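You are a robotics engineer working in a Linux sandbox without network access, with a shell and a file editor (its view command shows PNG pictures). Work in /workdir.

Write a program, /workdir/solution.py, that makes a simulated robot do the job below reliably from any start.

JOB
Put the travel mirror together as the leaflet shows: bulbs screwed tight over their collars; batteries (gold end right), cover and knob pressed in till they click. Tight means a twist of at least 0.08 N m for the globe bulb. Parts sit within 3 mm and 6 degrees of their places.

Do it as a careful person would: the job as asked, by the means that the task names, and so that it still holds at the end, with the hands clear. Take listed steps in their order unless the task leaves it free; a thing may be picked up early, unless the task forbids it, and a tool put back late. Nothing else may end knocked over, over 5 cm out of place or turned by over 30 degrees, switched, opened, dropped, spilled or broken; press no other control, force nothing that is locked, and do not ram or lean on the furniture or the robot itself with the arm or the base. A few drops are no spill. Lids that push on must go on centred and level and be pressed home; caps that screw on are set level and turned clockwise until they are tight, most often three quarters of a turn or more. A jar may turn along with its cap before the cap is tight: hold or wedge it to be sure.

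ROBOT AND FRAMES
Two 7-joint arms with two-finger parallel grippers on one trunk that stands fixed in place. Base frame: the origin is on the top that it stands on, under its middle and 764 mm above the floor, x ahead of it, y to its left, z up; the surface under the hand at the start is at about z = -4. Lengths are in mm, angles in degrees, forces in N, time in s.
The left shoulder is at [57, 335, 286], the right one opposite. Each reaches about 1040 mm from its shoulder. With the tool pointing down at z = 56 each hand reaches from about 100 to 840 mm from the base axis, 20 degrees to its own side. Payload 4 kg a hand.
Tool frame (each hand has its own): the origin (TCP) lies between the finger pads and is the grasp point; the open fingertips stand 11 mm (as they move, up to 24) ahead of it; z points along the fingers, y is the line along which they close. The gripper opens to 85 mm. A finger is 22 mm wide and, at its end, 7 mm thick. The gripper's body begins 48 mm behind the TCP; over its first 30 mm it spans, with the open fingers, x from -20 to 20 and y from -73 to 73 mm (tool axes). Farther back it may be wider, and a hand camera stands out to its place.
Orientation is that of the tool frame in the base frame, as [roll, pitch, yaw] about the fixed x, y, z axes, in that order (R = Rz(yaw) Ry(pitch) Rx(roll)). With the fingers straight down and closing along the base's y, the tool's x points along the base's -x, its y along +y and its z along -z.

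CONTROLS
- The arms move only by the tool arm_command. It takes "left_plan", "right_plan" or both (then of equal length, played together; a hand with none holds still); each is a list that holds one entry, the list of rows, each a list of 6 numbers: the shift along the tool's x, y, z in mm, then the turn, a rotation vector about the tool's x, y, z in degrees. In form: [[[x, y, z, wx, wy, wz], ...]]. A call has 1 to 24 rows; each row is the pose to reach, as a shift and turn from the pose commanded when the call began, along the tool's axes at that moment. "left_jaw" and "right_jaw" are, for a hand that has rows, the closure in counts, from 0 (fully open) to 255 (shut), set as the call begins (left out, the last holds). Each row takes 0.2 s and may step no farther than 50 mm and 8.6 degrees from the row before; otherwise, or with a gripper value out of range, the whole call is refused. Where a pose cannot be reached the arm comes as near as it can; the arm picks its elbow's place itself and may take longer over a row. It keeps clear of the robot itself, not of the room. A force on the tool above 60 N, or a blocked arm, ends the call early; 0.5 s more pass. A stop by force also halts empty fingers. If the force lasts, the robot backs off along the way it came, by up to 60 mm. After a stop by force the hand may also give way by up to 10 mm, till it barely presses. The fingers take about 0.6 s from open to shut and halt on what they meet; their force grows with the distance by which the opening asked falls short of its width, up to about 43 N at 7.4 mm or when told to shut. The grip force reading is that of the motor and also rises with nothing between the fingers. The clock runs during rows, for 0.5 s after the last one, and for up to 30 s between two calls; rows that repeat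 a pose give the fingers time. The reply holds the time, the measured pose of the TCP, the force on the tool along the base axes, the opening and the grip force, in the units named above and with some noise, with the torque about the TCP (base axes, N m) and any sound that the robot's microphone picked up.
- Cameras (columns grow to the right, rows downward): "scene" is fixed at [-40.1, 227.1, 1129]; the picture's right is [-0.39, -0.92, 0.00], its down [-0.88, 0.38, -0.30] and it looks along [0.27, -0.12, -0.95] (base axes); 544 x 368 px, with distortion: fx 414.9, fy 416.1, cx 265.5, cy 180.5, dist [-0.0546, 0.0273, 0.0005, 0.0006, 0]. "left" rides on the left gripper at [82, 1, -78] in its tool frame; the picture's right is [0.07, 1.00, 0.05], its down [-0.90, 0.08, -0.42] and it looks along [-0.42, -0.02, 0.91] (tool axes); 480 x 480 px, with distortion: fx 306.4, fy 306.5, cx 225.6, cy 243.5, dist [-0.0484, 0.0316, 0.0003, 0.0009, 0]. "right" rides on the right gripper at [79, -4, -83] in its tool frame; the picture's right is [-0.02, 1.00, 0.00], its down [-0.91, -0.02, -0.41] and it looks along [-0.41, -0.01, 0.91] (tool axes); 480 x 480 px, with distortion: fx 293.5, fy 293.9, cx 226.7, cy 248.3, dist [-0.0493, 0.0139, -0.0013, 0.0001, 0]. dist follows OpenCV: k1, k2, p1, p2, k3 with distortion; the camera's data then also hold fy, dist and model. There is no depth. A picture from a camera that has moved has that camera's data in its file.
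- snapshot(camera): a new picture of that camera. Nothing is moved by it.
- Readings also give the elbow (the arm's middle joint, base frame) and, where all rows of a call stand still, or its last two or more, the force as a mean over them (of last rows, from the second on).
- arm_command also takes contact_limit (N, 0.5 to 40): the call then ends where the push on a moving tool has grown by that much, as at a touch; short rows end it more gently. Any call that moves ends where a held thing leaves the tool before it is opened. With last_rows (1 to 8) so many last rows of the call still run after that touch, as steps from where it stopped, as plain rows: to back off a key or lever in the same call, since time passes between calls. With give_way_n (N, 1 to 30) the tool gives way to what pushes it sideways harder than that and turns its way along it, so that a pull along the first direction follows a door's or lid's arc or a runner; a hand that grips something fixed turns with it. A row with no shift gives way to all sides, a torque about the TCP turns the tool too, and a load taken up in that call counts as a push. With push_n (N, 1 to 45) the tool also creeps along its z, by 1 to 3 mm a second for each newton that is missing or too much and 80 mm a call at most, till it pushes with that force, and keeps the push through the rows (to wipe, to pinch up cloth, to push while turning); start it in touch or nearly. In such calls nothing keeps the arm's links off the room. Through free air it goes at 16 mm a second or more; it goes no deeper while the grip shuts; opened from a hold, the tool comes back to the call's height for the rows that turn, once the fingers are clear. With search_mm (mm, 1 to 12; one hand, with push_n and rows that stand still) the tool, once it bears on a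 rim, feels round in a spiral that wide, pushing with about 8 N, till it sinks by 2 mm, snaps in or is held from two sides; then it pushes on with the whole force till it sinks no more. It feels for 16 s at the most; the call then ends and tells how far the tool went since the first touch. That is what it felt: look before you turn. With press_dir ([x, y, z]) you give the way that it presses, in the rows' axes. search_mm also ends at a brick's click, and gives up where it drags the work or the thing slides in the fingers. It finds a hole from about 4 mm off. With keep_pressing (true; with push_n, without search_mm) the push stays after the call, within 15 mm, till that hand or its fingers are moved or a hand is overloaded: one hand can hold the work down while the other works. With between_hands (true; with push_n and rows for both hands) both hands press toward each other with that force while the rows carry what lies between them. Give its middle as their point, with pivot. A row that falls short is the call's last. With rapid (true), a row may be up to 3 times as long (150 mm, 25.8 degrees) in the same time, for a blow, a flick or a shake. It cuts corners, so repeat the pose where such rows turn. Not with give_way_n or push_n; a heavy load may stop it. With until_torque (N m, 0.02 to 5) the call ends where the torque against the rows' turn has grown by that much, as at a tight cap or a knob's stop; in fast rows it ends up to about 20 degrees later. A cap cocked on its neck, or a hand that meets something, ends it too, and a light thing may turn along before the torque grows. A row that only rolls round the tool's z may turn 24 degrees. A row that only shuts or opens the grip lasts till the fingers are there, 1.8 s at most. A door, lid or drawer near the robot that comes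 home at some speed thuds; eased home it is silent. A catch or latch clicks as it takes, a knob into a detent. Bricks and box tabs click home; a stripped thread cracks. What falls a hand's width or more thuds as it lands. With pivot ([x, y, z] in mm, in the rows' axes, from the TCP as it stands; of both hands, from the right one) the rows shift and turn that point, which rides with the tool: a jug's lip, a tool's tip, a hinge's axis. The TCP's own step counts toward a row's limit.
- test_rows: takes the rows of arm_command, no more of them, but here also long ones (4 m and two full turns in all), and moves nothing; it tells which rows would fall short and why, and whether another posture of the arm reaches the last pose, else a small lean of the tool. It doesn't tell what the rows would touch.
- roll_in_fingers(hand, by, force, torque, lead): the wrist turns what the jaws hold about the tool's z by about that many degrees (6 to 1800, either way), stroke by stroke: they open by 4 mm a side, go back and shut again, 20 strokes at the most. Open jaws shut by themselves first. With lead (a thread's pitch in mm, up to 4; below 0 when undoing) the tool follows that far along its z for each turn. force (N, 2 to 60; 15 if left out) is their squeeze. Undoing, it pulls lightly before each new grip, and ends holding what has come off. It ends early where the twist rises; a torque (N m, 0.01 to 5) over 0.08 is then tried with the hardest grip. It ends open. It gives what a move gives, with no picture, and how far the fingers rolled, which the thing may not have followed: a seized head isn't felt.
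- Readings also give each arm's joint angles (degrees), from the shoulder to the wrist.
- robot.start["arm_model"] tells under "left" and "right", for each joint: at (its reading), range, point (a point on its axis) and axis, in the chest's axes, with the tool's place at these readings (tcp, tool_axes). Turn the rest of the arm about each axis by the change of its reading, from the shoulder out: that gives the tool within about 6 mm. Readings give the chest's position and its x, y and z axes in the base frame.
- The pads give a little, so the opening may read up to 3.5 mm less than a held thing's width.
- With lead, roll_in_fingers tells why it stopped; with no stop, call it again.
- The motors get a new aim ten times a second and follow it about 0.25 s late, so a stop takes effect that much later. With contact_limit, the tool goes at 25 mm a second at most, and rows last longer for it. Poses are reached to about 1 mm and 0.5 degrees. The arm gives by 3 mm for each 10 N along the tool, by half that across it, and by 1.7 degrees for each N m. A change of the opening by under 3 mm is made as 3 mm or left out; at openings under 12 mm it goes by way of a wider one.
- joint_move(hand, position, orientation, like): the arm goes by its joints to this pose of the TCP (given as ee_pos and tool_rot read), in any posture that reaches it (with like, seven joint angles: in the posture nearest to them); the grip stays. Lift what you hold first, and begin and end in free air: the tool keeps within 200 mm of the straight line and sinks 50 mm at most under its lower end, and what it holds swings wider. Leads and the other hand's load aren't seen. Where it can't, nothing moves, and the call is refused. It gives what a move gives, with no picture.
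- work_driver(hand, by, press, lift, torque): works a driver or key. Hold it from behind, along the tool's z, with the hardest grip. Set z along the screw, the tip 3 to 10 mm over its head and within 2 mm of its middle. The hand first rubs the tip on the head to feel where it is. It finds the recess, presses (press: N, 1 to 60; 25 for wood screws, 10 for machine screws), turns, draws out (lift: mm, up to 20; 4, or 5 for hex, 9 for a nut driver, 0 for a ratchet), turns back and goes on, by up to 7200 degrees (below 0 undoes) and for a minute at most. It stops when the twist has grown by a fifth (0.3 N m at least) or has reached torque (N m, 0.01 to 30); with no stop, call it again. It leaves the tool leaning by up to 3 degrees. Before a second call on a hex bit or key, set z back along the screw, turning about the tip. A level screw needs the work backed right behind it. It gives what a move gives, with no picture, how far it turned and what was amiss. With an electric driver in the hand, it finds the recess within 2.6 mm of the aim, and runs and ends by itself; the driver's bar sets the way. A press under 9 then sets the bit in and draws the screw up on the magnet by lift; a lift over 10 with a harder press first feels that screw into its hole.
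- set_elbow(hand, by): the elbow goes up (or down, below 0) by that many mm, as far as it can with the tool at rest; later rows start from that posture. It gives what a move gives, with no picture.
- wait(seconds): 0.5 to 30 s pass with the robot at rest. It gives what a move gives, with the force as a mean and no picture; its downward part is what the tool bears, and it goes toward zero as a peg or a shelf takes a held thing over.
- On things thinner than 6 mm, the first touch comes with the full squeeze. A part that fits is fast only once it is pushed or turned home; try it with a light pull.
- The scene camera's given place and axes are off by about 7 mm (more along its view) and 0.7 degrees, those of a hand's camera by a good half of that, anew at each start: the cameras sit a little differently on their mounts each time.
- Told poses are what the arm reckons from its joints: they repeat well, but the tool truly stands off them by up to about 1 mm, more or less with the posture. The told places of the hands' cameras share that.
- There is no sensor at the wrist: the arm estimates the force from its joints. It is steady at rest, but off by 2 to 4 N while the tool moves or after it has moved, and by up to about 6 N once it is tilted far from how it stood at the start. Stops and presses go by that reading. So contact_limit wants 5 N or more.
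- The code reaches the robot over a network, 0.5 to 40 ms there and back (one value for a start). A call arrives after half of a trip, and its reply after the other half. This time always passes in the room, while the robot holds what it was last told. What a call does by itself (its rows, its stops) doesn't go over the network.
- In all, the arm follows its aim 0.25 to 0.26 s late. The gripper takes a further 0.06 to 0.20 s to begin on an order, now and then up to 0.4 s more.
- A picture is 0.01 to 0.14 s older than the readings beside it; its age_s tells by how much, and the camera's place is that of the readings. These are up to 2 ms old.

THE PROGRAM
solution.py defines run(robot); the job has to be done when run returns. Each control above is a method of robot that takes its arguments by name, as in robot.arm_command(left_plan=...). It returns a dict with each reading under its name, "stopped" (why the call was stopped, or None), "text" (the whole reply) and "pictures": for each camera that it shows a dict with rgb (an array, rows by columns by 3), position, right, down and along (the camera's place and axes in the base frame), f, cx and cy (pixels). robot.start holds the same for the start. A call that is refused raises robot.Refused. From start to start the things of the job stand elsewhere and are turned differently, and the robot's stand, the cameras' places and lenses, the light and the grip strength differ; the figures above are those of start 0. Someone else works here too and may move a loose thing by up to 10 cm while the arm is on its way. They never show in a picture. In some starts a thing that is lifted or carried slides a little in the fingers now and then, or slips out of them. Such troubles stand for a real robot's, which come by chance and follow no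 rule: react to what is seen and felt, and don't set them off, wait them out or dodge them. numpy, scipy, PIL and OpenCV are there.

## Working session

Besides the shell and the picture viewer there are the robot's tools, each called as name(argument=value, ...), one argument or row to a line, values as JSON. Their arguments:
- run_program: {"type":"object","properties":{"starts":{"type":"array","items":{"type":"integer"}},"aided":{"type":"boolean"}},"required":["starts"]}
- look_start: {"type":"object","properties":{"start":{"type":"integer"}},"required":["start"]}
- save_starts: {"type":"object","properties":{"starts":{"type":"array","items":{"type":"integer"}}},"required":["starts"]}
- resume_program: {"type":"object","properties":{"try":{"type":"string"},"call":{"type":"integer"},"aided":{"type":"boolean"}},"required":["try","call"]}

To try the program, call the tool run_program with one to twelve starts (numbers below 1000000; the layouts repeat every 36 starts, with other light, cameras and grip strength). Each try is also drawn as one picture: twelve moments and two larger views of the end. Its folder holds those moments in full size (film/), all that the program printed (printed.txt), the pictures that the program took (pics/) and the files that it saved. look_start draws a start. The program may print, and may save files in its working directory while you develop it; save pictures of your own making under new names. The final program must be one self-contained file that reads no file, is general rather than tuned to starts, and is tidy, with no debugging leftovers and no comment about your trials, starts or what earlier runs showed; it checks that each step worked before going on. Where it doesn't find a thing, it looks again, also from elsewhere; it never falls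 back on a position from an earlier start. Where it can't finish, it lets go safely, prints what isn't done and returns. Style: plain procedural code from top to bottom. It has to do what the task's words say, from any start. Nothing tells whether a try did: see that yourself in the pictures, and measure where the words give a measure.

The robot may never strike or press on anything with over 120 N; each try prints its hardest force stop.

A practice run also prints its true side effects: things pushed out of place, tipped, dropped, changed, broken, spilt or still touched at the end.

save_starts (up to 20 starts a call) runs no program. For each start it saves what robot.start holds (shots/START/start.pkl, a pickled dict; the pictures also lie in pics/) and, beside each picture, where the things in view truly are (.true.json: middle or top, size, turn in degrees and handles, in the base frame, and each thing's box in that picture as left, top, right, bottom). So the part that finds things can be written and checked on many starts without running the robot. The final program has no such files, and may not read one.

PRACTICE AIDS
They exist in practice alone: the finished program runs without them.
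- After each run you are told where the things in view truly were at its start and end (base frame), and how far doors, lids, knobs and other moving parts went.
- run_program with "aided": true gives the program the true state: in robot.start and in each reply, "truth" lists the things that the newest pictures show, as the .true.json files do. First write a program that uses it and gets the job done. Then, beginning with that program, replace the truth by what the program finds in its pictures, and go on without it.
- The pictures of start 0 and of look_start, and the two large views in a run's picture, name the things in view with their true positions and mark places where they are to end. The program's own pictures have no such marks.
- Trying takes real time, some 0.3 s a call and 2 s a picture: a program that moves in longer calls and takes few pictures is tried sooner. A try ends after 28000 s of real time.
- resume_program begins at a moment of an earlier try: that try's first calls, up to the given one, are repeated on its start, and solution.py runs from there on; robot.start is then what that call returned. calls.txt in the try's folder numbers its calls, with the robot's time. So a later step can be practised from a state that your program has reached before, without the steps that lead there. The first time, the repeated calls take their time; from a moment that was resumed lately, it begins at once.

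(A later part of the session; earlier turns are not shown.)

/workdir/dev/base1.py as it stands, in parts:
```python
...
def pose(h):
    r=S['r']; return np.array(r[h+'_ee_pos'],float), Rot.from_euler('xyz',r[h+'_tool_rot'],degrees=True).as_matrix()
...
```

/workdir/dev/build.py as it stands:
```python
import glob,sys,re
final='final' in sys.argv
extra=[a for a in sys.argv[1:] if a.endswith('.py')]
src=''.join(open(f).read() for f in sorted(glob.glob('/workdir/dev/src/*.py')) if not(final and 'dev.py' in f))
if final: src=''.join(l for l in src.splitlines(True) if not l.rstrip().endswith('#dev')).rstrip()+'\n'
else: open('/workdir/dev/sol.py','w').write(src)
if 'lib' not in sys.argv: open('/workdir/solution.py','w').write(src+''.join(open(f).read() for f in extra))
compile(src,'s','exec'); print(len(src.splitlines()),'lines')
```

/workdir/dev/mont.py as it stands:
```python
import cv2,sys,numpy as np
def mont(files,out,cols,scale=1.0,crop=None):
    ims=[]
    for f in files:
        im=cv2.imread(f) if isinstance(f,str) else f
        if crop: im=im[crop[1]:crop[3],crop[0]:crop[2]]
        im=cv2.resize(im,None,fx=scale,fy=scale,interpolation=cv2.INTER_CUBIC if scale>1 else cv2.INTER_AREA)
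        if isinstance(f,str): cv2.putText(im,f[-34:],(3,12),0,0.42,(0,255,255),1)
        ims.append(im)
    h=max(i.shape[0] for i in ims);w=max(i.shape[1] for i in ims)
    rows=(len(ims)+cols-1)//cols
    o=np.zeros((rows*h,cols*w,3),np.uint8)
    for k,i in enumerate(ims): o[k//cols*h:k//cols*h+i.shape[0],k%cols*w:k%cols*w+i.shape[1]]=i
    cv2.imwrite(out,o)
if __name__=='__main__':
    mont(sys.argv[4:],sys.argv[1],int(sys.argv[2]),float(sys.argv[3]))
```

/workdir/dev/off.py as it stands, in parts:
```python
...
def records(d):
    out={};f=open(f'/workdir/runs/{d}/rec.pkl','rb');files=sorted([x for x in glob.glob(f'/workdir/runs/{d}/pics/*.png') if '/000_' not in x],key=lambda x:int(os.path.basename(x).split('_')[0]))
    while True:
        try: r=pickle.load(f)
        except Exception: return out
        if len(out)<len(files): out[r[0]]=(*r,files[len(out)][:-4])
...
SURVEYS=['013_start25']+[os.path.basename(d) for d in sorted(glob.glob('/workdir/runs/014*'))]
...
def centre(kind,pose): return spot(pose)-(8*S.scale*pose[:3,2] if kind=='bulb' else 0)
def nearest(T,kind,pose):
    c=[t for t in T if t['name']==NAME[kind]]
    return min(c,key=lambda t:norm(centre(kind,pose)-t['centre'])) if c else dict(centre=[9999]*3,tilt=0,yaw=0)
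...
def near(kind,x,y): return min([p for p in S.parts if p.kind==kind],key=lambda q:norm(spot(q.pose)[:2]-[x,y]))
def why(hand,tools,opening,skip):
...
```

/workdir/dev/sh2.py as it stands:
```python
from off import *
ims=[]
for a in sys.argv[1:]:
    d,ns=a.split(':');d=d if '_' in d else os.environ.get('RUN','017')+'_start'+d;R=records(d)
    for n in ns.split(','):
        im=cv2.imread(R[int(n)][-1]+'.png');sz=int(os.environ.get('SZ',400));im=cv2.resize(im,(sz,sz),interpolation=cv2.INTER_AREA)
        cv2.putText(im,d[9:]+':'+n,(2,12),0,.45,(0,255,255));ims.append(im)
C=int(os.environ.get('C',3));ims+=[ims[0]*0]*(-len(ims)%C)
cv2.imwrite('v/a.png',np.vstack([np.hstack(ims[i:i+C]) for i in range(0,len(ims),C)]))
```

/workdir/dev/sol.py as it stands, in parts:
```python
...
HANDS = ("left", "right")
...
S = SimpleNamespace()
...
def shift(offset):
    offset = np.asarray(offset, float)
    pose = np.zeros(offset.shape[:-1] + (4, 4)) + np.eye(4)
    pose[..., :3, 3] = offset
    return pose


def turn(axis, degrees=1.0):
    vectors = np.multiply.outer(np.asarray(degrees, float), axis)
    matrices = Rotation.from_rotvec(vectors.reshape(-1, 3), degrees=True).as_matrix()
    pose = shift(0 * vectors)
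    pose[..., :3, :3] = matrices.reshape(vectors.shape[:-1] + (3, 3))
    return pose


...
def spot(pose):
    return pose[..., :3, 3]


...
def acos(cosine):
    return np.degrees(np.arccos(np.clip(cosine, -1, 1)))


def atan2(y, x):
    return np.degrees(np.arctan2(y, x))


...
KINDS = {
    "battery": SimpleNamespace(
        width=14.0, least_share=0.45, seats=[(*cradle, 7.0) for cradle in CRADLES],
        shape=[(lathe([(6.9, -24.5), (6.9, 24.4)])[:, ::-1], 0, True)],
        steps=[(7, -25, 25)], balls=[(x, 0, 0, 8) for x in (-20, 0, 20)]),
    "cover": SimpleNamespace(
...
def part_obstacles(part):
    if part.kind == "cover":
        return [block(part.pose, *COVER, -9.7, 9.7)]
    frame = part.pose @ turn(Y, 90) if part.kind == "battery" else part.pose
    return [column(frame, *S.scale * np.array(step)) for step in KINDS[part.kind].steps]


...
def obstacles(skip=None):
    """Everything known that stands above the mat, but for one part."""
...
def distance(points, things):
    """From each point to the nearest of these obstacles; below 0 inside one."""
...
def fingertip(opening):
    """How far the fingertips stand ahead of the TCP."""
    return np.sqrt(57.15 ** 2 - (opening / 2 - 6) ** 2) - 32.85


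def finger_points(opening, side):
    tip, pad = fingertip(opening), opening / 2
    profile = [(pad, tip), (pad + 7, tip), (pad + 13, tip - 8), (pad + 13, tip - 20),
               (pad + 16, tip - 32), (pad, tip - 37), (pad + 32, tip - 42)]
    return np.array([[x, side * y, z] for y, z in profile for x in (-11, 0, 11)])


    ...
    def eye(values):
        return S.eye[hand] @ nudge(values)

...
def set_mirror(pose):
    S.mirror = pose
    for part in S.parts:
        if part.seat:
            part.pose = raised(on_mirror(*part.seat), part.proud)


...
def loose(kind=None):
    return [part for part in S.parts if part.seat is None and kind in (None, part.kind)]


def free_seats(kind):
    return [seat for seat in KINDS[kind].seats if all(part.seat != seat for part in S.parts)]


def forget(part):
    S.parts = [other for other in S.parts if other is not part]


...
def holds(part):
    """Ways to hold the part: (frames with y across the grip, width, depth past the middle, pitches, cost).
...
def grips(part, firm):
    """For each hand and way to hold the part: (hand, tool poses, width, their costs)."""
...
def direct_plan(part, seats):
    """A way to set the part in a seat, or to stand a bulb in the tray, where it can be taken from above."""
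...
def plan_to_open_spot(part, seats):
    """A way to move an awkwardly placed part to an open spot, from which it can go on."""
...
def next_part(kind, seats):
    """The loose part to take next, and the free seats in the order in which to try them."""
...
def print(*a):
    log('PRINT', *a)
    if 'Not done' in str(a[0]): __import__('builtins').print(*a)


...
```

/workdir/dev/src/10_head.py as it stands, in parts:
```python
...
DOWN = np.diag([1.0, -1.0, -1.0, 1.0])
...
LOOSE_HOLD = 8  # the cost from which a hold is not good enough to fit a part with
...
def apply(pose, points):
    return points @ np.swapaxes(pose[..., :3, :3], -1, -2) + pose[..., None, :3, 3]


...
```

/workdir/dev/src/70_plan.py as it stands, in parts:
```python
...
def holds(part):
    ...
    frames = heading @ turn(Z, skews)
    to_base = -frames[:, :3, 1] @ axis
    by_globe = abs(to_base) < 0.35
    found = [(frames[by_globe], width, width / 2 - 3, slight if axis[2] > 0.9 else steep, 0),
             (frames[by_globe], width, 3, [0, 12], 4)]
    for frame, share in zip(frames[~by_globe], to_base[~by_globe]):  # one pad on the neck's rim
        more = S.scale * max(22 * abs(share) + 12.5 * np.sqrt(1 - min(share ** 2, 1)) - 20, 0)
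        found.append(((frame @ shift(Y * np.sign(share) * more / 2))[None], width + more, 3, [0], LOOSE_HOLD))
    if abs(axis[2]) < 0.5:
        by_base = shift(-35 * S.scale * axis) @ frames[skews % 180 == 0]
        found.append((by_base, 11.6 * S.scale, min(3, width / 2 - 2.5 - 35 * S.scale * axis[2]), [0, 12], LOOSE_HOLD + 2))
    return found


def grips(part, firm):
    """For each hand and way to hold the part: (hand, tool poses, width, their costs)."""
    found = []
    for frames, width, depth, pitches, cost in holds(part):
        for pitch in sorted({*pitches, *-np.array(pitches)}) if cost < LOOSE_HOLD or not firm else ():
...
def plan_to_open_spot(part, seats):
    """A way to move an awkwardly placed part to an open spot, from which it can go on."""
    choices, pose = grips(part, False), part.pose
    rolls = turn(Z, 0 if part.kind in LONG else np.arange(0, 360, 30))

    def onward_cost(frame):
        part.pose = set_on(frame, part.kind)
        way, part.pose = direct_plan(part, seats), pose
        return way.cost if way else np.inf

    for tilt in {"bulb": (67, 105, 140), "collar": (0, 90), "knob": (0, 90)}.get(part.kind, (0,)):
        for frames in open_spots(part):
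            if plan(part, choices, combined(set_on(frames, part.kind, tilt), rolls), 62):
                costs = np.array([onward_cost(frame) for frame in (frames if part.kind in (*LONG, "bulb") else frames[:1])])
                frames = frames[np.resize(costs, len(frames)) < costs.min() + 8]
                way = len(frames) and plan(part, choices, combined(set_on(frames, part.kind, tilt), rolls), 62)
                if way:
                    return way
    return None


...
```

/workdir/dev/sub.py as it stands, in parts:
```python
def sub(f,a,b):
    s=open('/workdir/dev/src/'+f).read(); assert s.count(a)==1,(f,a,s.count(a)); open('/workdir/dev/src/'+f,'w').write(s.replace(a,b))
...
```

```bash
cd /workdir; cat dev/src/95_dev.py dev/off.py dev/t23.py dev/t22.py dev/lg.sh dev/sub.py; ls dev/st; ls runs
```

```text
import pickle, time, copy
np.set_printoptions(precision=2, suppress=True, linewidth=250)
DEV = SimpleNamespace(file=None, calls=0, pics=[], t0=time.time())


def log(*a):
    line = ' '.join(' '.join(f'{x:.2f}' if isinstance(x, float) else str(x) for x in a).split())
    if DEV.file: DEV.file.write(line + '\n')
    elif getattr(DEV, 'echo', 0): __import__('builtins').print(line)


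def print(*a):
    log('PRINT', *a)
    if 'Not done' in str(a[0]): __import__('builtins').print(*a)


def off_truth(kind, pose):
    name = {'battery': 'battery', 'cover': 'battery cover', 'knob': 'dimmer knob', 'collar': 'chrome collar', 'bulb': 'globe bulb'}[kind]
    c = spot(pose) - (8 * S.scale * pose[:3, 2] if kind == 'bulb' else 0)
    T = [t for t in getattr(DEV, 'truth', None) or [] if t['name'] == name]
    if not T: return ''
    t = min(T, key=lambda t: norm(c - t['centre']))
    return f"TRUE err {(c - t['centre']).round(1)} tilt {t['tilt']}"


def dump(name, **extra):
    def light(v):
        if isinstance(v, SimpleNamespace) and hasattr(v, 'rgb'): return ('pic', v.number)
        if isinstance(v, list) and v and isinstance(v[0], SimpleNamespace) and hasattr(v[0], 'rgb'): return [light(x) for x in v]
        return v
    if DEV.file:
        pickle.dump({k: light(v) for k, v in {**vars(S), **extra}.items() if k not in ('robot', 'dark')}, open(f'st_{name}.pkl', 'wb'))


_photograph = photograph


def photograph(camera):
    p = _photograph(camera)
    p.number = DEV.calls
    if DEV.file:
        state = {k: v for k, v in vars(S).items() if k not in ('robot', 'unknown', 'dark', 'pictures', 'overview')}
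        state['reply'] = {k: v for k, v in S.reply.items() if k not in ('pictures', 'text')}
        pickle.dump((p.number, camera, state, DEV.truth), DEV.rec); DEV.rec.flush()
    return p


def recorder(robot):
    DEV.file = open('log.txt', 'w', buffering=1)
    DEV.rec = open('rec.pkl', 'wb')

    def wrap(name):
        def call(**kw):
            try:
                r = getattr(robot, name)(**kw)
            except robot.Refused as e:
                DEV.calls += 1
                log(f'#{DEV.calls}', name, 'REFUSED', e)
                raise
            DEV.calls += 1
            if name == 'snapshot':
                DEV.truth = r.get('truth')
                log(f'#{DEV.calls} snapshot', kw['camera'])
            elif name == 'test_rows':
                if 'fall short' in r['text']: log(f'#{DEV.calls} test', r['text'][:260])
            else:
                h = kw.get('hand') or ('left' if 'left_plan' in kw else 'right' if 'right_plan' in kw else S.working or 'left')
                extra = [l[:170] for l in r['text'].split('\n') if not l.startswith(('t:', 'left_', 'right_', 'chest', 'stopped', 'truth')) and 'joints allow' not in l]
                opts = {k.replace(h + '_', ''): (len(v[0]) if k.endswith('plan') else np.round(v, 1).tolist()) for k, v in kw.items() if k not in ('hand',)}
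                log(f'#{DEV.calls} t{r["t"]:.0f}', name[:3], h[0], ','.join(f'{k[:4]}={v}' for k, v in opts.items()), 'p', r[h + '_ee_pos'], 'F', np.round(r[h + '_force']).astype(int),
                    'Tz', r[h + '_torque'][2], 'op', f'{r[h + "_opening"]:.1f}/{r[h + "_grip_force"]:.0f}', 'j', np.round(r[h + '_joint angles']).astype(int), (r['stopped'] or '')[:150], *extra)
            return r
        return call
    names = 'arm_command snapshot test_rows joint_move roll_in_fingers set_elbow wait'.split()
    return SimpleNamespace(start=robot.start, Refused=robot.Refused, **{n: wrap(n) for n in names})
import sys,glob,json,os; sys.path.insert(0,'/workdir/dev')
import sol
from sol import *
from mont import mont
from builtins import print
def records(d):
    out={};f=open(f'/workdir/runs/{d}/rec.pkl','rb');files=sorted([x for x in glob.glob(f'/workdir/runs/{d}/pics/*.png') if '/000_' not in x],key=lambda x:int(os.path.basename(x).split('_')[0]))
    while True:
        try: r=pickle.load(f)
        except Exception: return out
        if len(out)<len(files): out[r[0]]=(*r,files[len(out)][:-4])
def pic(d,rec,restore=True):
    n,cam,state,truth,b=rec
    keep=dict(vars(S))
    shot=json.load(open(b+'.json'));shot['rgb']=cv2.imread(b+'.png')[...,::-1].copy()
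    vars(S).update(copy.deepcopy(state));S.robot=SimpleNamespace(snapshot=lambda camera:{'pictures':{cam:shot}})
    if not hasattr(S,'unknown'): S.unknown=[]
    if not hasattr(S,"refused"): S.refused={h:[] for h in HANDS}
    for q in S.parts: vars(q).setdefault("grips",[])
    p=photograph(cam);p.raw=shot['rgb'];p.truth=truth;p.number=n
    if not restore: vars(S).update(keep)
    return p
def draw(p,items,c=None,half=None,sc=1,mask=False):
    im=np.ascontiguousarray(p.raw[...,::-1])
    if mask: im[p.clear==0,0]=200
    if c is None: c=np.array(im.shape[1::-1])/2;half=c
    half=np.ones(2)*half
    im=cv2.warpAffine(im,np.array([[sc,0,sc*(half[0]-c[0])],[0,sc,sc*(half[1]-c[1])]],float),(int(2*half[0]*sc),int(2*half[1]*sc)),flags=cv2.INTER_CUBIC)
    for it in items:
        shape,pose=it[:2];pl=inv(viewpoint(p))@scaled(pose)
        for q in through_lens(p,apply(pl,outline(p,shape,pl)[0])):
            u,v=np.round((q-c+half)*sc).astype(int)
            if 0<=u<im.shape[1] and 0<=v<im.shape[0]: im[v:v+1+(sc>1.5),u:u+1+(sc>1.5)]=it[2] if len(it)>2 else (0,255,0)
    return im
CAL=pickle.load(open('/workdir/dev/cal.pkl','rb'))
NAME={'battery':'battery','cover':'battery cover','knob':'dimmer knob','collar':'chrome collar','bulb':'globe bulb'}
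SURVEYS=['013_start25']+[os.path.basename(d) for d in sorted(glob.glob('/workdir/runs/014*'))]
def survey_pics(d):
    R=records(d);st=pickle.load(open(f'/workdir/runs/{d}/st_survey.pkl','rb'))
    ps=[pic(d,R[n]) for _,n in st['pictures']];vars(S).update(st)
    for h in HANDS: S.eye[h],S.mirror,S.scale=CAL[d,h]
    S.kit=S.tray=S.mirror;T=[]
    for r in R.values():
        for t in r[3] or []:
            if not any(t['name']==u['name'] and norm(np.subtract(t['centre'],u['centre']))<5 for u in T): T.append(t)
    return ps,T
def centre(kind,pose): return spot(pose)-(8*S.scale*pose[:3,2] if kind=='bulb' else 0)
def nearest(T,kind,pose):
    c=[t for t in T if t['name']==NAME[kind]]
    return min(c,key=lambda t:norm(centre(kind,pose)-t['centre'])) if c else dict(centre=[9999]*3,tilt=0,yaw=0)
def crop(p,kind,pose,size=96,txt='',ol=True):
    h=(34 if kind!='cover' else 130)*p.focal[0]/norm(spot(pose-viewpoint(p)))
    im=draw(p,[(KINDS[kind].shape,pose)] if ol else [],project(p,centre(kind,pose)[None])[0],h,size/2/h+1e-6)
    cv2.putText(im,txt,(1,9),0,.33,(0,255,255));return im
def oldpic(f,hand,op=85.3):
    r=pickle.load(open(f,'rb'));shot=list(r['pictures'].values())[0] if 'pictures' in r else r
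    S.robot=SimpleNamespace(snapshot=lambda camera:{'pictures':{hand:shot}});S.reply[hand+'_opening']=op
    p=photograph(hand);p.raw=shot['rgb'];return p
def wire(p,things,im=None,col=(0,255,0)):
    im=np.ascontiguousarray(p.raw[...,::-1]) if im is None else im
    for frame,half,r in things:
        if half[0]==0 and half[1]==0:
            L=[circle(r,z,count=24) for z in np.linspace(-half[2],half[2],int(half[2]/40)+2)];L=[np.r_[l,l[:1]] for l in L]
        else:
            c=box(-half[0]-r,half[0]+r,-half[1]-r,half[1]+r,-half[2],half[2]);L=[np.linspace(c[a],c[b],12) for a in range(8) for b in range(a) if bin(a^b).count('1')==1]
        for l in L:
            q=apply(inv(viewpoint(p))@frame,l);ok=q[:,2]>np.hypot(q[:,0],q[:,1])/1.3
            if ok.sum()>1: cv2.polylines(im,[through_lens(p,q[ok]).round().astype(np.int32)],False,col,1)
    return im
def at(d,n):
    d=d if '_' in str(d) else os.environ.get('RUN','017')+f'_start{d}'
    p=pic(d,records(d)[n]);f=sorted(glob.glob(f'/workdir/runs/{d}/st_*.pkl'))[0]
    S.unknown=pickle.load(open(f,'rb'))['unknown'];return p
def near(kind,x,y): return min([p for p in S.parts if p.kind==kind],key=lambda q:norm(spot(q.pose)[:2]-[x,y]))
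def why(hand,tools,opening,skip):
    arm=posture(hand,tools);m,r=robot_balls(hand,tools,opening)
    out=[]
    ob=obstacles(skip)
    D=np.array([(distance(m,[o])-r).min(1) for o in ob])
    for i in range(len(tools)):
        out.append(f"sp{arm.spare[i]:.0f} j7 {arm.joints[i,6]:.0f} room {D[:,i].min():.1f}@{D[:,i].argmin()} above {(m[i,:,2]-r-ground_level(m[i])).min():.1f} doubt {(distance(m[i],S.unknown)-r).min():.0f}")
    return out
from off import *
def true_pose(part,T):
    t=nearest(T,part.kind,part.pose)
    if norm(centre(part.kind,part.pose)-t['centre'])>15: return
    if part.kind=='bulb':
        a=part.pose[:3,2];d=spot(part.pose)-t['centre']
        yaw=atan2(d[1],d[0]) if acos(a[2])>125 or acos(a[2])<50 else atan2(a[1],a[0])
        P=turn(Z,yaw)@turn(Y,t['tilt']);part.pose=shift(t['centre'])@P@shift(8*S.scale*Z)
    elif part.kind=='collar': part.pose=shift(t['centre'])@(shift(-spot(part.pose))@part.pose if t['tilt']>5 else np.eye(4))
    else: part.pose=shift(t['centre'])@turn(Z,atan2(part.pose[1,0],part.pose[0,0]))
def load(d):
    st,T=pickle.load(open(f'/workdir/dev/st/{d}.pkl','rb'));vars(S).update(st)
    for part in loose(): true_pose(part,T);part.proud=0;part.done=False
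    return T
if __name__=='__main__':
  for d in SURVEYS[int(sys.argv[1])::2]:
    load(d);o=[d[9:]]
    for kind in KINDS:
        o.append('| %s'%(kind[:3]))
        for part,seat in zip(sorted(loose(kind),key=lambda p:-p.share-(p.pose[2,2]>.9)),KINDS[kind].seats):
            t0=time.time();s=''
            try:
                for _ in range(4):
                    w=next_move(part,seat);s+='%s%s%d'%(w.goal[:2] if w.goal!='seat' else '',w.hand[0].upper(),acos(-w.tool[2,2]))+('(c%d)'%w.cost if w.cost>14 else '');S.working=w.hand;part.pose=w.place
                    if w.goal=='seat': break
                    s+='>'
            except RuntimeError: s+='NONE'+str(spot(part.pose).round())
            part.seat=seat;set_mirror(S.mirror)
            o.append(s+('[%ds]'%(time.time()-t0) if time.time()-t0>6 else ''))
    print(*o)
from off import *
import os
os.makedirs('/workdir/dev/st',exist_ok=True)
for d in SURVEYS[int(sys.argv[1])::2]:
    ps,T=survey_pics(d);S.chance=np.random.default_rng(0)
    R=records(d);mark_unknown(pic(d,R[min(R)],False))
    for p in ps: scan(p)
    pickle.dump(({k:v for k,v in vars(S).items() if k!='robot'},T),open(f'/workdir/dev/st/{d}.pkl','wb'))
    o=[d[9:]]
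    for part in loose():
        t=nearest(T,part.kind,part.pose);e=norm(centre(part.kind,part.pose)-t['centre'])
        if e>3 and(part.kind in('bulb','collar') or len(loose(part.kind))>len(KINDS[part.kind].seats)): o.append(f"{part.kind}{spot(part.pose).round()} e{e:.0f} sh{part.share:.2f} tilt{acos(part.pose[2,2]):.0f}/{t['tilt']}")
    print(*o,[len(loose(k)) for k in KINDS])
#!/bin/bash
# lg.sh run from to
sed -n "$2,$3p" /workdir/runs/$1/log.txt | grep -v "^parts\|snapshot" | sed -e 's/stopped in row \([0-9]*\) ([a-z]* hand): the force on the tool changed by as much as was asked.*/TOUCH\1/' -e 's/ arm / /' -e 's/plan=/n/' | cut -c1-${4:-230}
def sub(f,a,b):
    s=open('/workdir/dev/src/'+f).read(); assert s.count(a)==1,(f,a,s.count(a)); open('/workdir/dev/src/'+f,'w').write(s.replace(a,b))
def redef(name,text):
    import glob,re
    for f in sorted(glob.glob('/workdir/dev/src/*.py')):
        s=open(f).read();m=re.search(r'^def '+name+r'\(.*?(?=^\S|\Z)',s,re.S|re.M)
        if m: open(f,'w').write(s[:m.start()]+(text.strip('\n')+'\n\n\n' if text else '')+s[m.end():]);return
    raise KeyError(name)
013_start25.pkl
014_start0.pkl
014_start1.pkl
014_start10.pkl
014_start18.pkl
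014_start23.pkl
014_start28.pkl
014_start31.pkl
014_start33.pkl
014_start6.pkl
014_start9.pkl
002_start1
005_start0
006_start0
007_start0
008_start0
009_start0
010_start0
010_start2
010_start3
010_start4
011_start0
012_start1
012_start10
012_start18
012_start25
012_start6
012_start9
013_start25
014_start0
014_start1
014_start10
014_start18
014_start23
014_start28
014_start31
014_start33
014_start6
014_start9
015_start0
016_start0
017_start36
017_start37
017_start41
017_start42
017_start45
017_start46
017_start54
017_start59
017_start61
017_start64
017_start67
017_start69
```

```bash
cd /workdir; export OMP_NUM_THREADS=1; cat > dev/names.py <<'EOF'
import ast,sys,builtins,symtable,re
src=open(sys.argv[1] if len(sys.argv)>1 else '/workdir/dev/sol.py').read()
top=symtable.symtable(src,'s','exec')
defined={s.get_name() for s in top.get_symbols() if s.is_assigned() or s.is_imported() or s.is_namespace()}
used=set()
def walk(t):
    for s in t.get_symbols():
        if s.is_referenced() and (s.is_global() or t is top):
            used.add(s.get_name())
            if s.get_name() not in defined and not hasattr(builtins,s.get_name()): print('undefined',s.get_name(),'in',t.get_name())
        if t is not top and s.is_local() and not s.is_referenced() and s.get_name() not in('_','.0'):
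            def inner(u): return any(any(x.get_name()==s.get_name() for x in c.get_symbols()) or inner(c) for c in u.get_children())
            if not inner(t): print('unused local',s.get_name(),'in',t.get_name())
    for c in t.get_children(): walk(c)
walk(top)
print('unused',defined-used-{'run'})
print('S.',sorted(set(re.findall(r'\bS\.(\w+)',src))))
print('long',[i+1 for i,l in enumerate(src.splitlines()) if len(l)>120 and '#dev' not in l])
EOF
python3 dev/build.py lib; python3 dev/names.py
cat > dev/t23.py <<'EOF'
from off import *
def true_pose(part,T):
    t=nearest(T,part.kind,part.pose)
    if norm(centre(part.kind,part.pose)-t['centre'])>15: return False
    if part.kind=='bulb':
        a=part.pose[:3,2];d=spot(part.pose)-t['centre']
        yaw=atan2(d[1],d[0]) if acos(a[2])>125 or acos(a[2])<50 else atan2(a[1],a[0])
        P=turn(Z,yaw)@turn(Y,t['tilt']);part.pose=shift(t['centre'])@P@shift(8*S.scale*Z)
    elif part.kind=='collar': part.pose=shift(t['centre'])@(shift(-spot(part.pose))@part.pose if t['tilt']>5 else np.eye(4))
    else: part.pose=shift(t['centre'])@turn(Z,atan2(part.pose[1,0],part.pose[0,0]))
    return True
def load(d):
    if d.startswith('01') and d[:3] in('013','014'):
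        st,T=pickle.load(open(f'/workdir/dev/st/{d}.pkl','rb'))
    else:
        f=min(glob.glob(f'/workdir/runs/{d}/st_*.pkl'),key=lambda f:int(f.split('_')[-1][:-4]));st=pickle.load(open(f,'rb'));n=int(f.split('_')[-1][:-4])
        T=[t for k,r in records(d).items() if k<=n for t in r[3] or []]
    vars(S).update(st);S.refused={h:[] for h in HANDS}
    for part in loose():
        part.proud=0;part.done=False;part.grips=[];part.failures=0
        if not true_pose(part,T): forget(part)
    return T
def chain(part,seats):
    s=''
    for _ in range(4):
        w=direct_plan(part,seats) or plan_to_open_spot(part,seats)
        if not w: return s+'NONE'+str(spot(part.pose).round()),None
        s+='%s%s%d'%('' if w.seat else 'tr' if w.in_hole else 'sp',w.hand[0].upper(),acos(-w.tool[2,2]))+('(c%d)'%w.cost if w.cost>14 else '');S.working=w.hand
        WAYS.append((part.kind,w));part.pose=w.place
        if w.seat: return s,w.seat
        s+='>'
    return s,None
WAYS=[]
ALL=SURVEYS+[os.path.basename(d) for d in sorted(glob.glob('/workdir/runs/017*'))]
if __name__=='__main__':
  for d in (ALL[int(sys.argv[1])::2] if len(sys.argv[1])==1 else sys.argv[1:]):
    load(d);o=[d[9:]]
    for kind in KINDS:
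        o.append('| %s'%(kind[:3]))
        while loose(kind) and free_seats(kind):
            t0=time.time();part,seats=next_part(kind,free_seats(kind))
            s,seat=chain(part,seats)
            part.seat=seat or seats[0];set_mirror(S.mirror)
            o.append(s+('[%ds]'%(time.time()-t0) if time.time()-t0>6 else ''))
    print(*o,flush=True)
EOF
cd dev; (timeout 550 python3 t23.py 0 > /tmp/a0 2>&1 & timeout 550 python3 t23.py 1 > /tmp/a1 2>&1; wait); cat /tmp/a0 /tmp/a1
```

```text
1924 lines
unused local y0 in box
unused local y1 in box
unused local z0 in box
unused local z1 in box
unused local centre in lathe
unused local frame in part_obstacles
unused local side in finger_points
unused local owner in fit
unused local on_edge in fit
unused local mirror_view in calibrate
unused local a in ring_score
unused local b in ring_score
unused local colours in round_guesses
unused local colours in battery_guesses
unused local view in adjust
unused local kind in loose
unused local part in forget
unused local point in side_pose
unused local pictures in side_pose
unused local onward_cost in plan_to_open_spot
unused local opening in best_tool
unused local skip in best_tool
unused local liking in best_tool
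unused local pitches in check_grip
unused local seat in lambda
unused local name in off_truth
unused local wrap in recorder
unused {'copy'}
S. ['aim', 'chance', 'dark', 'eye', 'held', 'in_hand', 'kit', 'mirror', 'mount', 'overview', 'parts', 'poor_views', 'refused', 'reply', 'robot', 'scale', 'shoulder', 'sounds', 'tray', 'unknown', 'working']
long [439, 709, 851, 882, 899, 1267, 1288, 1341, 1407, 1417, 1484, 1791, 1867, 1878, 1881, 1916, 1917, 1918, 1919, 1920]
25 | bat R0 R0 R0 | cov | kno | col L0 R6 R0 R0 R12 L0 | bul R0 R0 spR0>trL51>R0 spR0>trL51>R0 spR12>trR29>R0 trR42>R0
1 | bat R12 R5 L0 | cov | kno | col L14 L12 spR39>R6 L0 L0 L0 | bul spL0(c14)>trR51>R0 R0 trR42>R0 trR29(c14)>R0 spR0>trR51>R0
18 | bat R5 R0 R0 | cov L12(c16) | kno | col L0 L0 L0 L0 L0 R20(c17) | bul trL12(c15)>L0 spL0>trL29>L0 spL0>trL59>L0 trL42(c33)>L0 trL29(c16)>L0 trL29(c14)>L0
28 | bat L0 L0 L0 | cov | kno | col L0 L0 L0 L0 L0 L0 | bul spL11(c18)>trL29>L0 spL12>trL15>L0 L0 L0 trL42>L0 spL14>trL29>L0
33 | bat R0 R0 R0 | cov | kno | col R0 R6 R6 R12 R12 | bul L0 L0 L0 trL29>L0 trL29(c19)>L0 spL0(c14)>trL29>L0
9 | bat R12(c18) R5 spR0>L0 spR0>L0 | cov L6 | kno | col R0 R12 R0 R0 R0 R0 | bul spR15>trR30>R0 R0 R0 spR12>trL29>R0 trR29>R0 trR29(c21)>R0
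37 | bat NONE[ 344. -477.    3.] NONE[ 319. -335.   12.] NONE[ 321. -242.   12.] | cov | kno | col spR24>R0 L0 L0 L0 NONE[  31. -229.    4.] NONE[  -6. -380.    4.] | bul spL12(c15)>trR42>R0 spR0>trR42>R0 spR15>trL30>L0 spL0>trL15>L0 trR29(c17)>R0
42 | bat L6 L0(c18) R0(c29) R0 | cov R0 | kno R0 | col R6 L20(c25) L12 L0 L0 L2(c29) | bul spR52>trR59(c36)>R0[6s] spL14>trL30>L0[6s] trL42(c16)>L0 spL12>trL15>L0 NONE[324. 216.  18.] NONE[396. 206.  19.]
46 | bat R6 R0 R0 R0 | cov | kno | col L12(c15) L0 L12 L13 L0 L0 | bul L0 L0 spL12>trL29>L6 trL51(c29)>L0 spL12>trL42>L0 trL42>L0
59 | bat R0 R0 R6 R0 | cov | kno | col R6 R19 L12 R0 R6 R0 | bul R0 R0 R0 trR41>R0 trR29(c14)>R0 trR51>R0
64 | bat R0 R0 R0 | cov | kno | col L0 L0 L0 L0 L0 L0 | bul spL12(c19)>trL30>L0 spL12>trL15>L0 L0 L0 trL42>L0 spL14>trL29>L0
69 | bat R0 R0 R0 R0 | cov L6 | kno L0 | col L12 L0 L0 L0 L0 | bul L0 L0 L0 spL12>trL15>L0 trL29(c18)>L0 trL29>L0
0 | bat R0 R0 R0 | cov | kno | col R12 R20 L0 L20 L0 | bul spL15>trL59>L0 L0 trL29(c25)>L0 trL29(c25)>L0 trL29(c25)>L0 spL15>trR42>L0
10 | bat R0 R0 R0 | cov | kno | col L12(c15) L0 L12 L0 L8 L0 | bul L0 L0 spL12>trL29>L6 spL29>trR42>L0 trL42>L0 trL12(c16)>L0
23 | bat R0 R0 R6 R0 | cov R0 | kno R6 | col R6 R0 R6 R19 L12 R0 | bul R0 R0 R0 trR42>R0 trR29(c14)>R0 trR51>R0
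31 | bat R0 R0 R0 L6(c15) | cov | kno | col L20 L20 L11 L0 spR29>R0 R6 | bul spR0>trR42>R0 R0 R0 trL15>L0 spL0>trR42>R0 trR29>R0
6 | bat R0 R0 L0 R0 | cov | kno | col R12 R6 L12(c14) L4 L0 L0 | bul spL0(c15)>trR42>R0 spR42>trR42(c15)>R0 spL0>trL15>L0 spL12>trR51>R0 trL29(c22)>L0 NONE[396. 205.  19.]
36 | bat R0 R0 R0 | cov | kno | col R12 R20 R0 L20(c15) L0 L0 | bul spL15>trL59>L0 L0 spL15>trR29>L0 trL29(c23)>L0 trL29(c21)>L0 trL29(c21)>L0
41 | bat R0 R0 R0 | cov | kno | col R6 R0 R12 R20 R0 L6 | bul spL11>trR42>L0 R0 trL51(c48)>L6 trL51>L0 spL12>trL15>L0 trL29(c21)>L0
45 | bat R12(c18) R5 spR0>L0 | cov | kno | col R0 R0 R0 R0 R0 R12 | bul spR15>trR29>R0 R0 R0 spR12>trL29>R0 trR12(c18)>R0 trR29(c21)>R0
54 | bat R0 R0 R0 spR12>R0 | cov | kno | col R6 R12 R0 L0 L0 R20(c17) | bul trL12(c16)>L0 spL0>trL29>L0 trL42(c29)>L0 trL29(c14)>L0 spL0>trL59>L0 trL29>L0
61 | bat R0 R0 R0 | cov | kno | col L0 L0 L12 L0 L6 R6 | bul R0 R0 spR0>trL51>R0 trR42>R0 spR12>trR30>R0 spR15>trL51>R0
67 | bat R0 R0 R0 L6(c15) | cov | kno | col L20 L20 R6 R6 R12 spR29>R0 | bul spR0>trR42>R0 R0 R0 trR29>R0 trR12(c17)>R0 trR29>R0
```

```bash
cd /workdir/dev; export OMP_NUM_THREADS=1; sed -i 's/if not true_pose(part,T): forget(part)/if not true_pose(part,T) and len(loose(part.kind))>len(KINDS[part.kind].seats): forget(part)/' t23.py; cat > t40.py <<'EOF'
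from t23 import *
T=load('017_start42')
for kind in list(KINDS)[:-1]:
    for p,s in zip(loose(kind),KINDS[kind].seats): p.seat=s
set_mirror(S.mirror)
for p in loose(): print(p.kind,spot(inv(S.kit)@p.pose)/S.scale,acos(p.pose[2,2]),(inv(S.kit)@p.pose)[:3,2],spot(p.pose),len(grips(p,False)),nearest(T,'bulb',p.pose)['tilt'])
for xy in((324,216),(396,206)):
  p=near('bulb',*xy)
  for frames,width,depth,pitches,cost in holds(p):
    tools=frames@DOWN@shift(Z*(min(10,depth)-fingertip(width)))
    fingers = apply(tools, np.r_[finger_points(width + 10, -1), finger_points(width + 10, 1)])
    own=distance(fingers, part_obstacles(p)).min(1)
    for w,o,t in zip(why('left',tools,width+10,p),own,tools): print(xy,cost,round(width,1),round(depth,1),(inv(S.kit)@t)[:2,1],w,'own %.1f'%o)
print(len(obstacles()))
EOF
python3 t40.py; cd ..; RUN=017 C=3 SZ=400 python3 dev/sh2.py 42:508,536,867
```

```text
bulb [-206.42  193.93   -8.04] 168.00000000000003 [-0.07  0.2  -0.98] [496.5  225.44  13.66] 15 168
bulb [-179.87   88.21   -2.4 ] 74.99999999999999 [-0.29 -0.92  0.26] [396.2  205.5   18.94] 0 75
bulb [-414.13  157.96   -2.34] 89.99999999999999 [-0.46 -0.89  0.  ] [472.5  421.75  19.  ] 18 90
bulb [-374.53   84.96   -3.41] 89.99999999999999 [0.21 0.98 0.  ] [402.25 388.06  18.  ] 1 90
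bulb [-187.14   10.54   -3.41] 89.99999999999999 [-0.21 -0.98  0.  ] [323.75 215.94  18.  ] 0 90
bulb [-298.77  328.23  -11.88] 65.99999999999999 [ 0.73 -0.54  0.41] [626.66 305.7   10.05] 14 66
(324, 216) 0 37.5 15.8 [-0.98  0.21] sp44 j7 172 room -7.8@9 above -11.8 doubt 38 own 6.5
(324, 216) 0 37.5 15.8 [-0.99 -0.1 ] sp44 j7 154 room -7.5@9 above -11.8 doubt 38 own 5.4
(324, 216) 0 37.5 15.8 [ 0.86 -0.5 ] sp44 j7 10 room -7.8@9 above -11.8 doubt 38 own 5.4
(324, 216) 0 37.5 15.8 [ 0.98 -0.21] sp44 j7 -8 room -7.8@9 above -11.8 doubt 38 own 6.5
(324, 216) 0 37.5 15.8 [0.99 0.1 ] sp44 j7 -26 room -7.5@9 above -11.8 doubt 38 own 5.4
(324, 216) 0 37.5 15.8 [-0.86  0.5 ] sp44 j7 -170 room -7.8@9 above -11.8 doubt 38 own 5.4
(324, 216) 4 37.5 3 [-0.98  0.21] sp46 j7 172 room -4.8@10 above -4.8 doubt 38 own 5.1
(324, 216) 4 37.5 3 [-0.99 -0.1 ] sp46 j7 154 room -4.8@10 above -4.8 doubt 38 own 3.9
(324, 216) 4 37.5 3 [ 0.86 -0.5 ] sp46 j7 10 room -4.8@10 above -4.8 doubt 38 own 3.9
(324, 216) 4 37.5 3 [ 0.98 -0.21] sp46 j7 -8 room -4.8@10 above -4.8 doubt 38 own 5.1
(324, 216) 4 37.5 3 [0.99 0.1 ] sp46 j7 -26 room -4.8@10 above -4.8 doubt 38 own 3.9
(324, 216) 4 37.5 3 [-0.86  0.5 ] sp46 j7 -170 room -4.8@10 above -4.8 doubt 38 own 3.9
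(324, 216) 8 40.4 3 [-0.91 -0.4 ] sp47 j7 135 room -4.7@10 above -4.7 doubt 38 own 3.3
(324, 216) 8 42.4 3 [-0.74 -0.67] sp48 j7 117 room -4.6@10 above -4.6 doubt 38 own 2.4
(324, 216) 8 42.0 3 [-0.5  -0.86] sp48 j7 100 room -1.8@10 above -4.6 doubt 38 own -3.4
(324, 216) 8 39.4 3 [-0.21 -0.98] sp47 j7 82 room 7.0@9 above 15.9 doubt 38 own -4.1
(324, 216) 8 42.0 3 [ 0.1  -0.99] sp48 j7 64 room 9.7@9 above 16.1 doubt 38 own -3.4
(324, 216) 8 42.4 3 [ 0.4  -0.91] sp47 j7 46 room -0.2@9 above -0.5 doubt 38 own 2.4
(324, 216) 8 40.4 3 [ 0.67 -0.74] sp46 j7 28 room -3.3@10 above -4.7 doubt 38 own 3.3
(324, 216) 8 40.4 3 [0.91 0.4 ] sp47 j7 -45 room -4.7@10 above -4.7 doubt 38 own 3.3
(324, 216) 8 42.4 3 [0.74 0.67] sp48 j7 -63 room -4.6@10 above -4.6 doubt 38 own 2.4
(324, 216) 8 42.0 3 [0.5  0.86] sp48 j7 -80 room -1.8@10 above -4.6 doubt 38 own -3.4
(324, 216) 8 39.4 3 [0.21 0.98] sp47 j7 -98 room 7.0@9 above 15.9 doubt 38 own -4.1
(324, 216) 8 42.0 3 [-0.1   0.99] sp48 j7 -116 room 9.7@9 above 16.1 doubt 38 own -3.4
(324, 216) 8 42.4 3 [-0.4   0.91] sp47 j7 -134 room -0.2@9 above -0.5 doubt 38 own 2.4
(324, 216) 8 40.4 3 [-0.67  0.74] sp46 j7 -152 room -3.3@10 above -4.7 doubt 38 own 3.3
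(324, 216) 10 10.9 3 [-0.98  0.21] sp78 j7 172 room -0.8@10 above -6.0 doubt 38 own 1.2
(324, 216) 10 10.9 3 [ 0.98 -0.21] sp78 j7 -8 room -0.8@10 above -6.0 doubt 38 own 1.2
(396, 206) 0 37.5 15.8 [-0.95  0.3 ] sp115 j7 180 room -9.8@10 above -10.9 doubt 38 own 6.4
(396, 206) 0 37.5 15.8 [-1.   -0.01] sp115 j7 162 room -9.8@10 above -10.9 doubt 38 own 4.7
(396, 206) 0 37.5 15.8 [ 0.82 -0.58] sp115 j7 18 room -9.8@10 above -10.9 doubt 38 own 4.7
(396, 206) 0 37.5 15.8 [ 0.95 -0.3 ] sp115 j7 -0 room -9.8@10 above -10.9 doubt 38 own 6.4
(396, 206) 0 37.5 15.8 [1.   0.01] sp115 j7 -18 room -9.8@10 above -10.9 doubt 38 own 4.7
(396, 206) 0 37.5 15.8 [-0.82  0.58] sp115 j7 -162 room -9.8@10 above -10.9 doubt 38 own 4.7
(396, 206) 4 37.5 3 [-0.95  0.3 ] sp116 j7 180 room -3.9@10 above -3.9 doubt 38 own 5.1
(396, 206) 4 37.5 3 [-1.   -0.01] sp116 j7 162 room -3.9@10 above -3.9 doubt 38 own 3.8
(396, 206) 4 37.5 3 [ 0.82 -0.58] sp116 j7 18 room -3.9@10 above -3.9 doubt 38 own 3.8
(396, 206) 4 37.5 3 [ 0.95 -0.3 ] sp116 j7 -0 room -3.9@10 above -3.9 doubt 38 own 5.1
(396, 206) 4 37.5 3 [1.   0.01] sp116 j7 -18 room -3.9@10 above -3.9 doubt 38 own 3.8
(396, 206) 4 37.5 3 [-0.82  0.58] sp116 j7 -162 room -3.9@10 above -3.9 doubt 38 own 3.8
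(396, 206) 8 40.1 3 [-0.95 -0.32] sp116 j7 144 room -3.7@10 above -3.7 doubt 38 own 3.9
(396, 206) 8 42.2 3 [-0.8 -0.6] sp118 j7 126 room -3.8@30 above -3.6 doubt 38 own 3.2
(396, 206) 8 42.4 3 [-0.58 -0.82] sp118 j7 108 room -3.6@10 above -3.6 doubt 38 own 1.2
(396, 206) 8 41.7 3 [-0.3  -0.95] sp118 j7 90 room -2.3@10 above -3.7 doubt 38 own 0.3
(396, 206) 8 42.4 3 [ 0.01 -1.  ] sp118 j7 72 room 3.6@56 above 17.0 doubt 38 own 1.2
(396, 206) 8 42.2 3 [ 0.32 -0.95] sp118 j7 54 room -1.6@10 above -3.6 doubt 38 own 3.2
(396, 206) 8 40.1 3 [ 0.6 -0.8] sp116 j7 36 room -3.7@10 above -3.7 doubt 38 own 3.9
(396, 206) 8 40.1 3 [0.95 0.32] sp116 j7 -36 room -3.7@10 above -3.7 doubt 38 own 3.9
(396, 206) 8 42.2 3 [0.8 0.6] sp118 j7 -54 room -3.8@30 above -3.6 doubt 38 own 3.2
(396, 206) 8 42.4 3 [0.58 0.82] sp118 j7 -72 room -3.6@10 above -3.6 doubt 38 own 1.2
(396, 206) 8 41.7 3 [0.3  0.95] sp118 j7 -90 room -2.3@10 above -3.7 doubt 38 own 0.3
(396, 206) 8 42.4 3 [-0.01  1.  ] sp118 j7 -108 room 3.6@56 above 17.0 doubt 38 own 1.2
(396, 206) 8 42.2 3 [-0.32  0.95] sp118 j7 -126 room -1.6@10 above -3.6 doubt 38 own 3.2
(396, 206) 8 40.1 3 [-0.6  0.8] sp116 j7 -144 room -3.7@10 above -3.7 doubt 38 own 3.9
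(396, 206) 10 10.9 3 [-0.95  0.3 ] sp135 j7 180 room -7.1@10 above -13.6 doubt 38 own 2.3
(396, 206) 10 10.9 3 [ 0.95 -0.3 ] sp135 j7 -0 room -7.1@10 above -13.6 doubt 38 own 2.3
65
```

View /workdir/v/a.png

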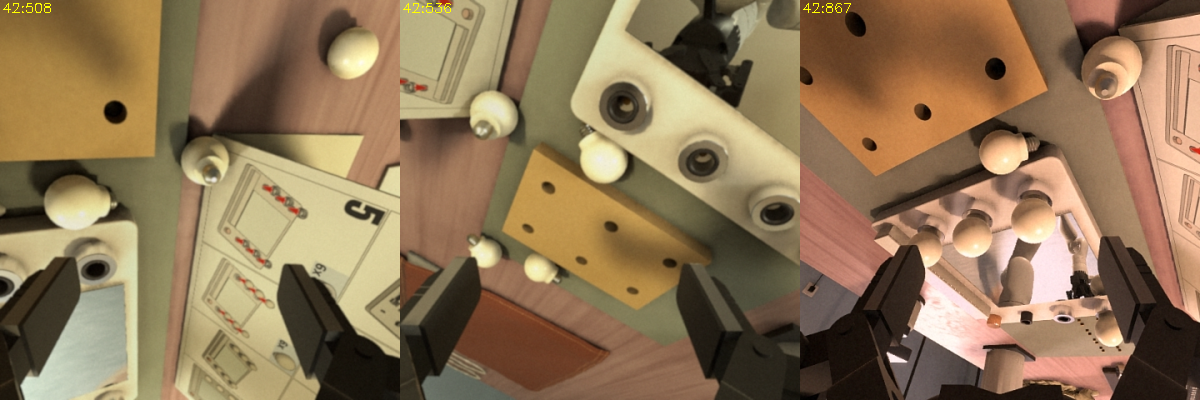

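```bash
cd /workdir/dev; export OMP_NUM_THREADS=1; python3 - <<'EOF'
from sub import *
sub('70_plan.py','''    if abs(axis[2]) < 0.5:
        by_base = shift(-35 * S.scale * axis) @ frames[skews % 180 == 0]
        found.append((by_base, 11.6 * S.scale, min(3, width / 2 - 2.5 - 35 * S.scale * axis[2]), [0, 12], LOOSE_HOLD + 2))
    return found
''','''    if abs(axis[2]) < 0.5:
        tip = -35.5 * S.scale * axis
        depth = min(5, width / 2 - 2.5 + tip[2])
        found.append((shift(tip) @ frames[skews % 180 == 0], 11.6 * S.scale, depth, [0, 12], LOOSE_HOLD + 4))
        for frame, share in zip(frames, to_base):
            if abs(share) > 0.85:  # from end to end
                middle = (tip - np.sign(share) * width / 2 * frame[:3, 1]) * [0.5, 0.5, tip[2] < 0]
                found.append(((shift(middle) @ frame)[None], width / 2 + abs(share) * norm(tip), depth, [0], LOOSE_HOLD + 2))
    return found
''')
sub('70_plan.py','"bulb": (67, 105, 140)','"bulb": (67, 90, 115, 140)')
EOF
python3 build.py lib; (timeout 550 python3 t23.py 017_start42 014_start18 017_start41 014_start0 > /tmp/a0 2>&1 & timeout 550 python3 t23.py 014_start6 017_start59 017_start67 017_start69 017_start61 > /tmp/a1 2>&1; wait); cat /tmp/a0 /tmp/a1
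```

```text
1929 lines
42 | bat L6 L0(c18) R0(c29) R0 | cov R0 | kno R0 | col R6 L20(c25) L12 L0 L0 L2(c29) | bul spR0(c39)>trL42>L0 spL0(c14)>trL30>L0 spR52(c15)>trR29(c27)>L0 spL14>trL30>L0 trL42(c16)>L0 spL12(c15)>trL15>L0
18 | bat R0 R5 R0 R0 | cov L12(c16) | kno L1 | col L0 L0 L0 L0 L0 R20(c17) | bul trL12(c15)>L0 spL0>trL29>L0 spL0>trL59>L0 trL42(c33)>L0 trL29(c16)>L0 trL29(c14)>L0
41 | bat R0 R0 R0 R3 | cov L19(c17) | kno L4 | col L0 L0 L0 L12 L0 L6 | bul spL11>trR42>L0 R0 trL51(c48)>L6 trL51>L0 spL12>trL15>L0 trL29(c21)>L0
0 | bat L12(c16) L0 L0 L0 | cov L19 | kno L3 | col L6 L6 L0 L20 L0 | bul spL15>trL59>L0 L0 trL29(c25)>L0 trL29(c25)>L0 trL29(c25)>L0 spL15>trR42>L0
6 | bat R0 R0 L0 R0 | cov R0 | kno R2 | col R12 R6 L12(c14) L4 L0 L0 | bul spL0(c15)>trR42>R0 spR42>spR0>trR42>R0[8s] spL0>trL15>L0 spL12>trL15>L6 trL29(c18)>L0 NONE[396. 205.  19.]
59 | bat R0 R0 R6 R0 | cov R0 | kno R6 | col R6 R19 L12 R0 R6 R0 | bul R0 R0 R0 trR41>R0 trR29(c14)>R0 trR51>R0
67 | bat R0 R0 R0 L6(c15) | cov L6 | kno L18 | col L20 L20 R6 R6 R12 spR29>R0 | bul spR0>trR42>R0 R0 R0 trR29>R0 trR12(c17)>R0 trR29>R0
69 | bat R0 R0 R0 R0 | cov L6 | kno L0 | col L12 L0 L0 L0 L0 | bul L0 L0 L0 spL12>trL15>L0 trL29(c18)>L0 trL29>L0
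61 | bat spR30>R0 R0 R0 R0 | cov L20(c18) | kno NONE[145.   7.   2.] | col L0 L0 L12 L0 L6 R6 | bul R0 R0 spR0>trL51>R0 trR42>R0 spR12>trR30>R0 spR15>trL51>R0
```

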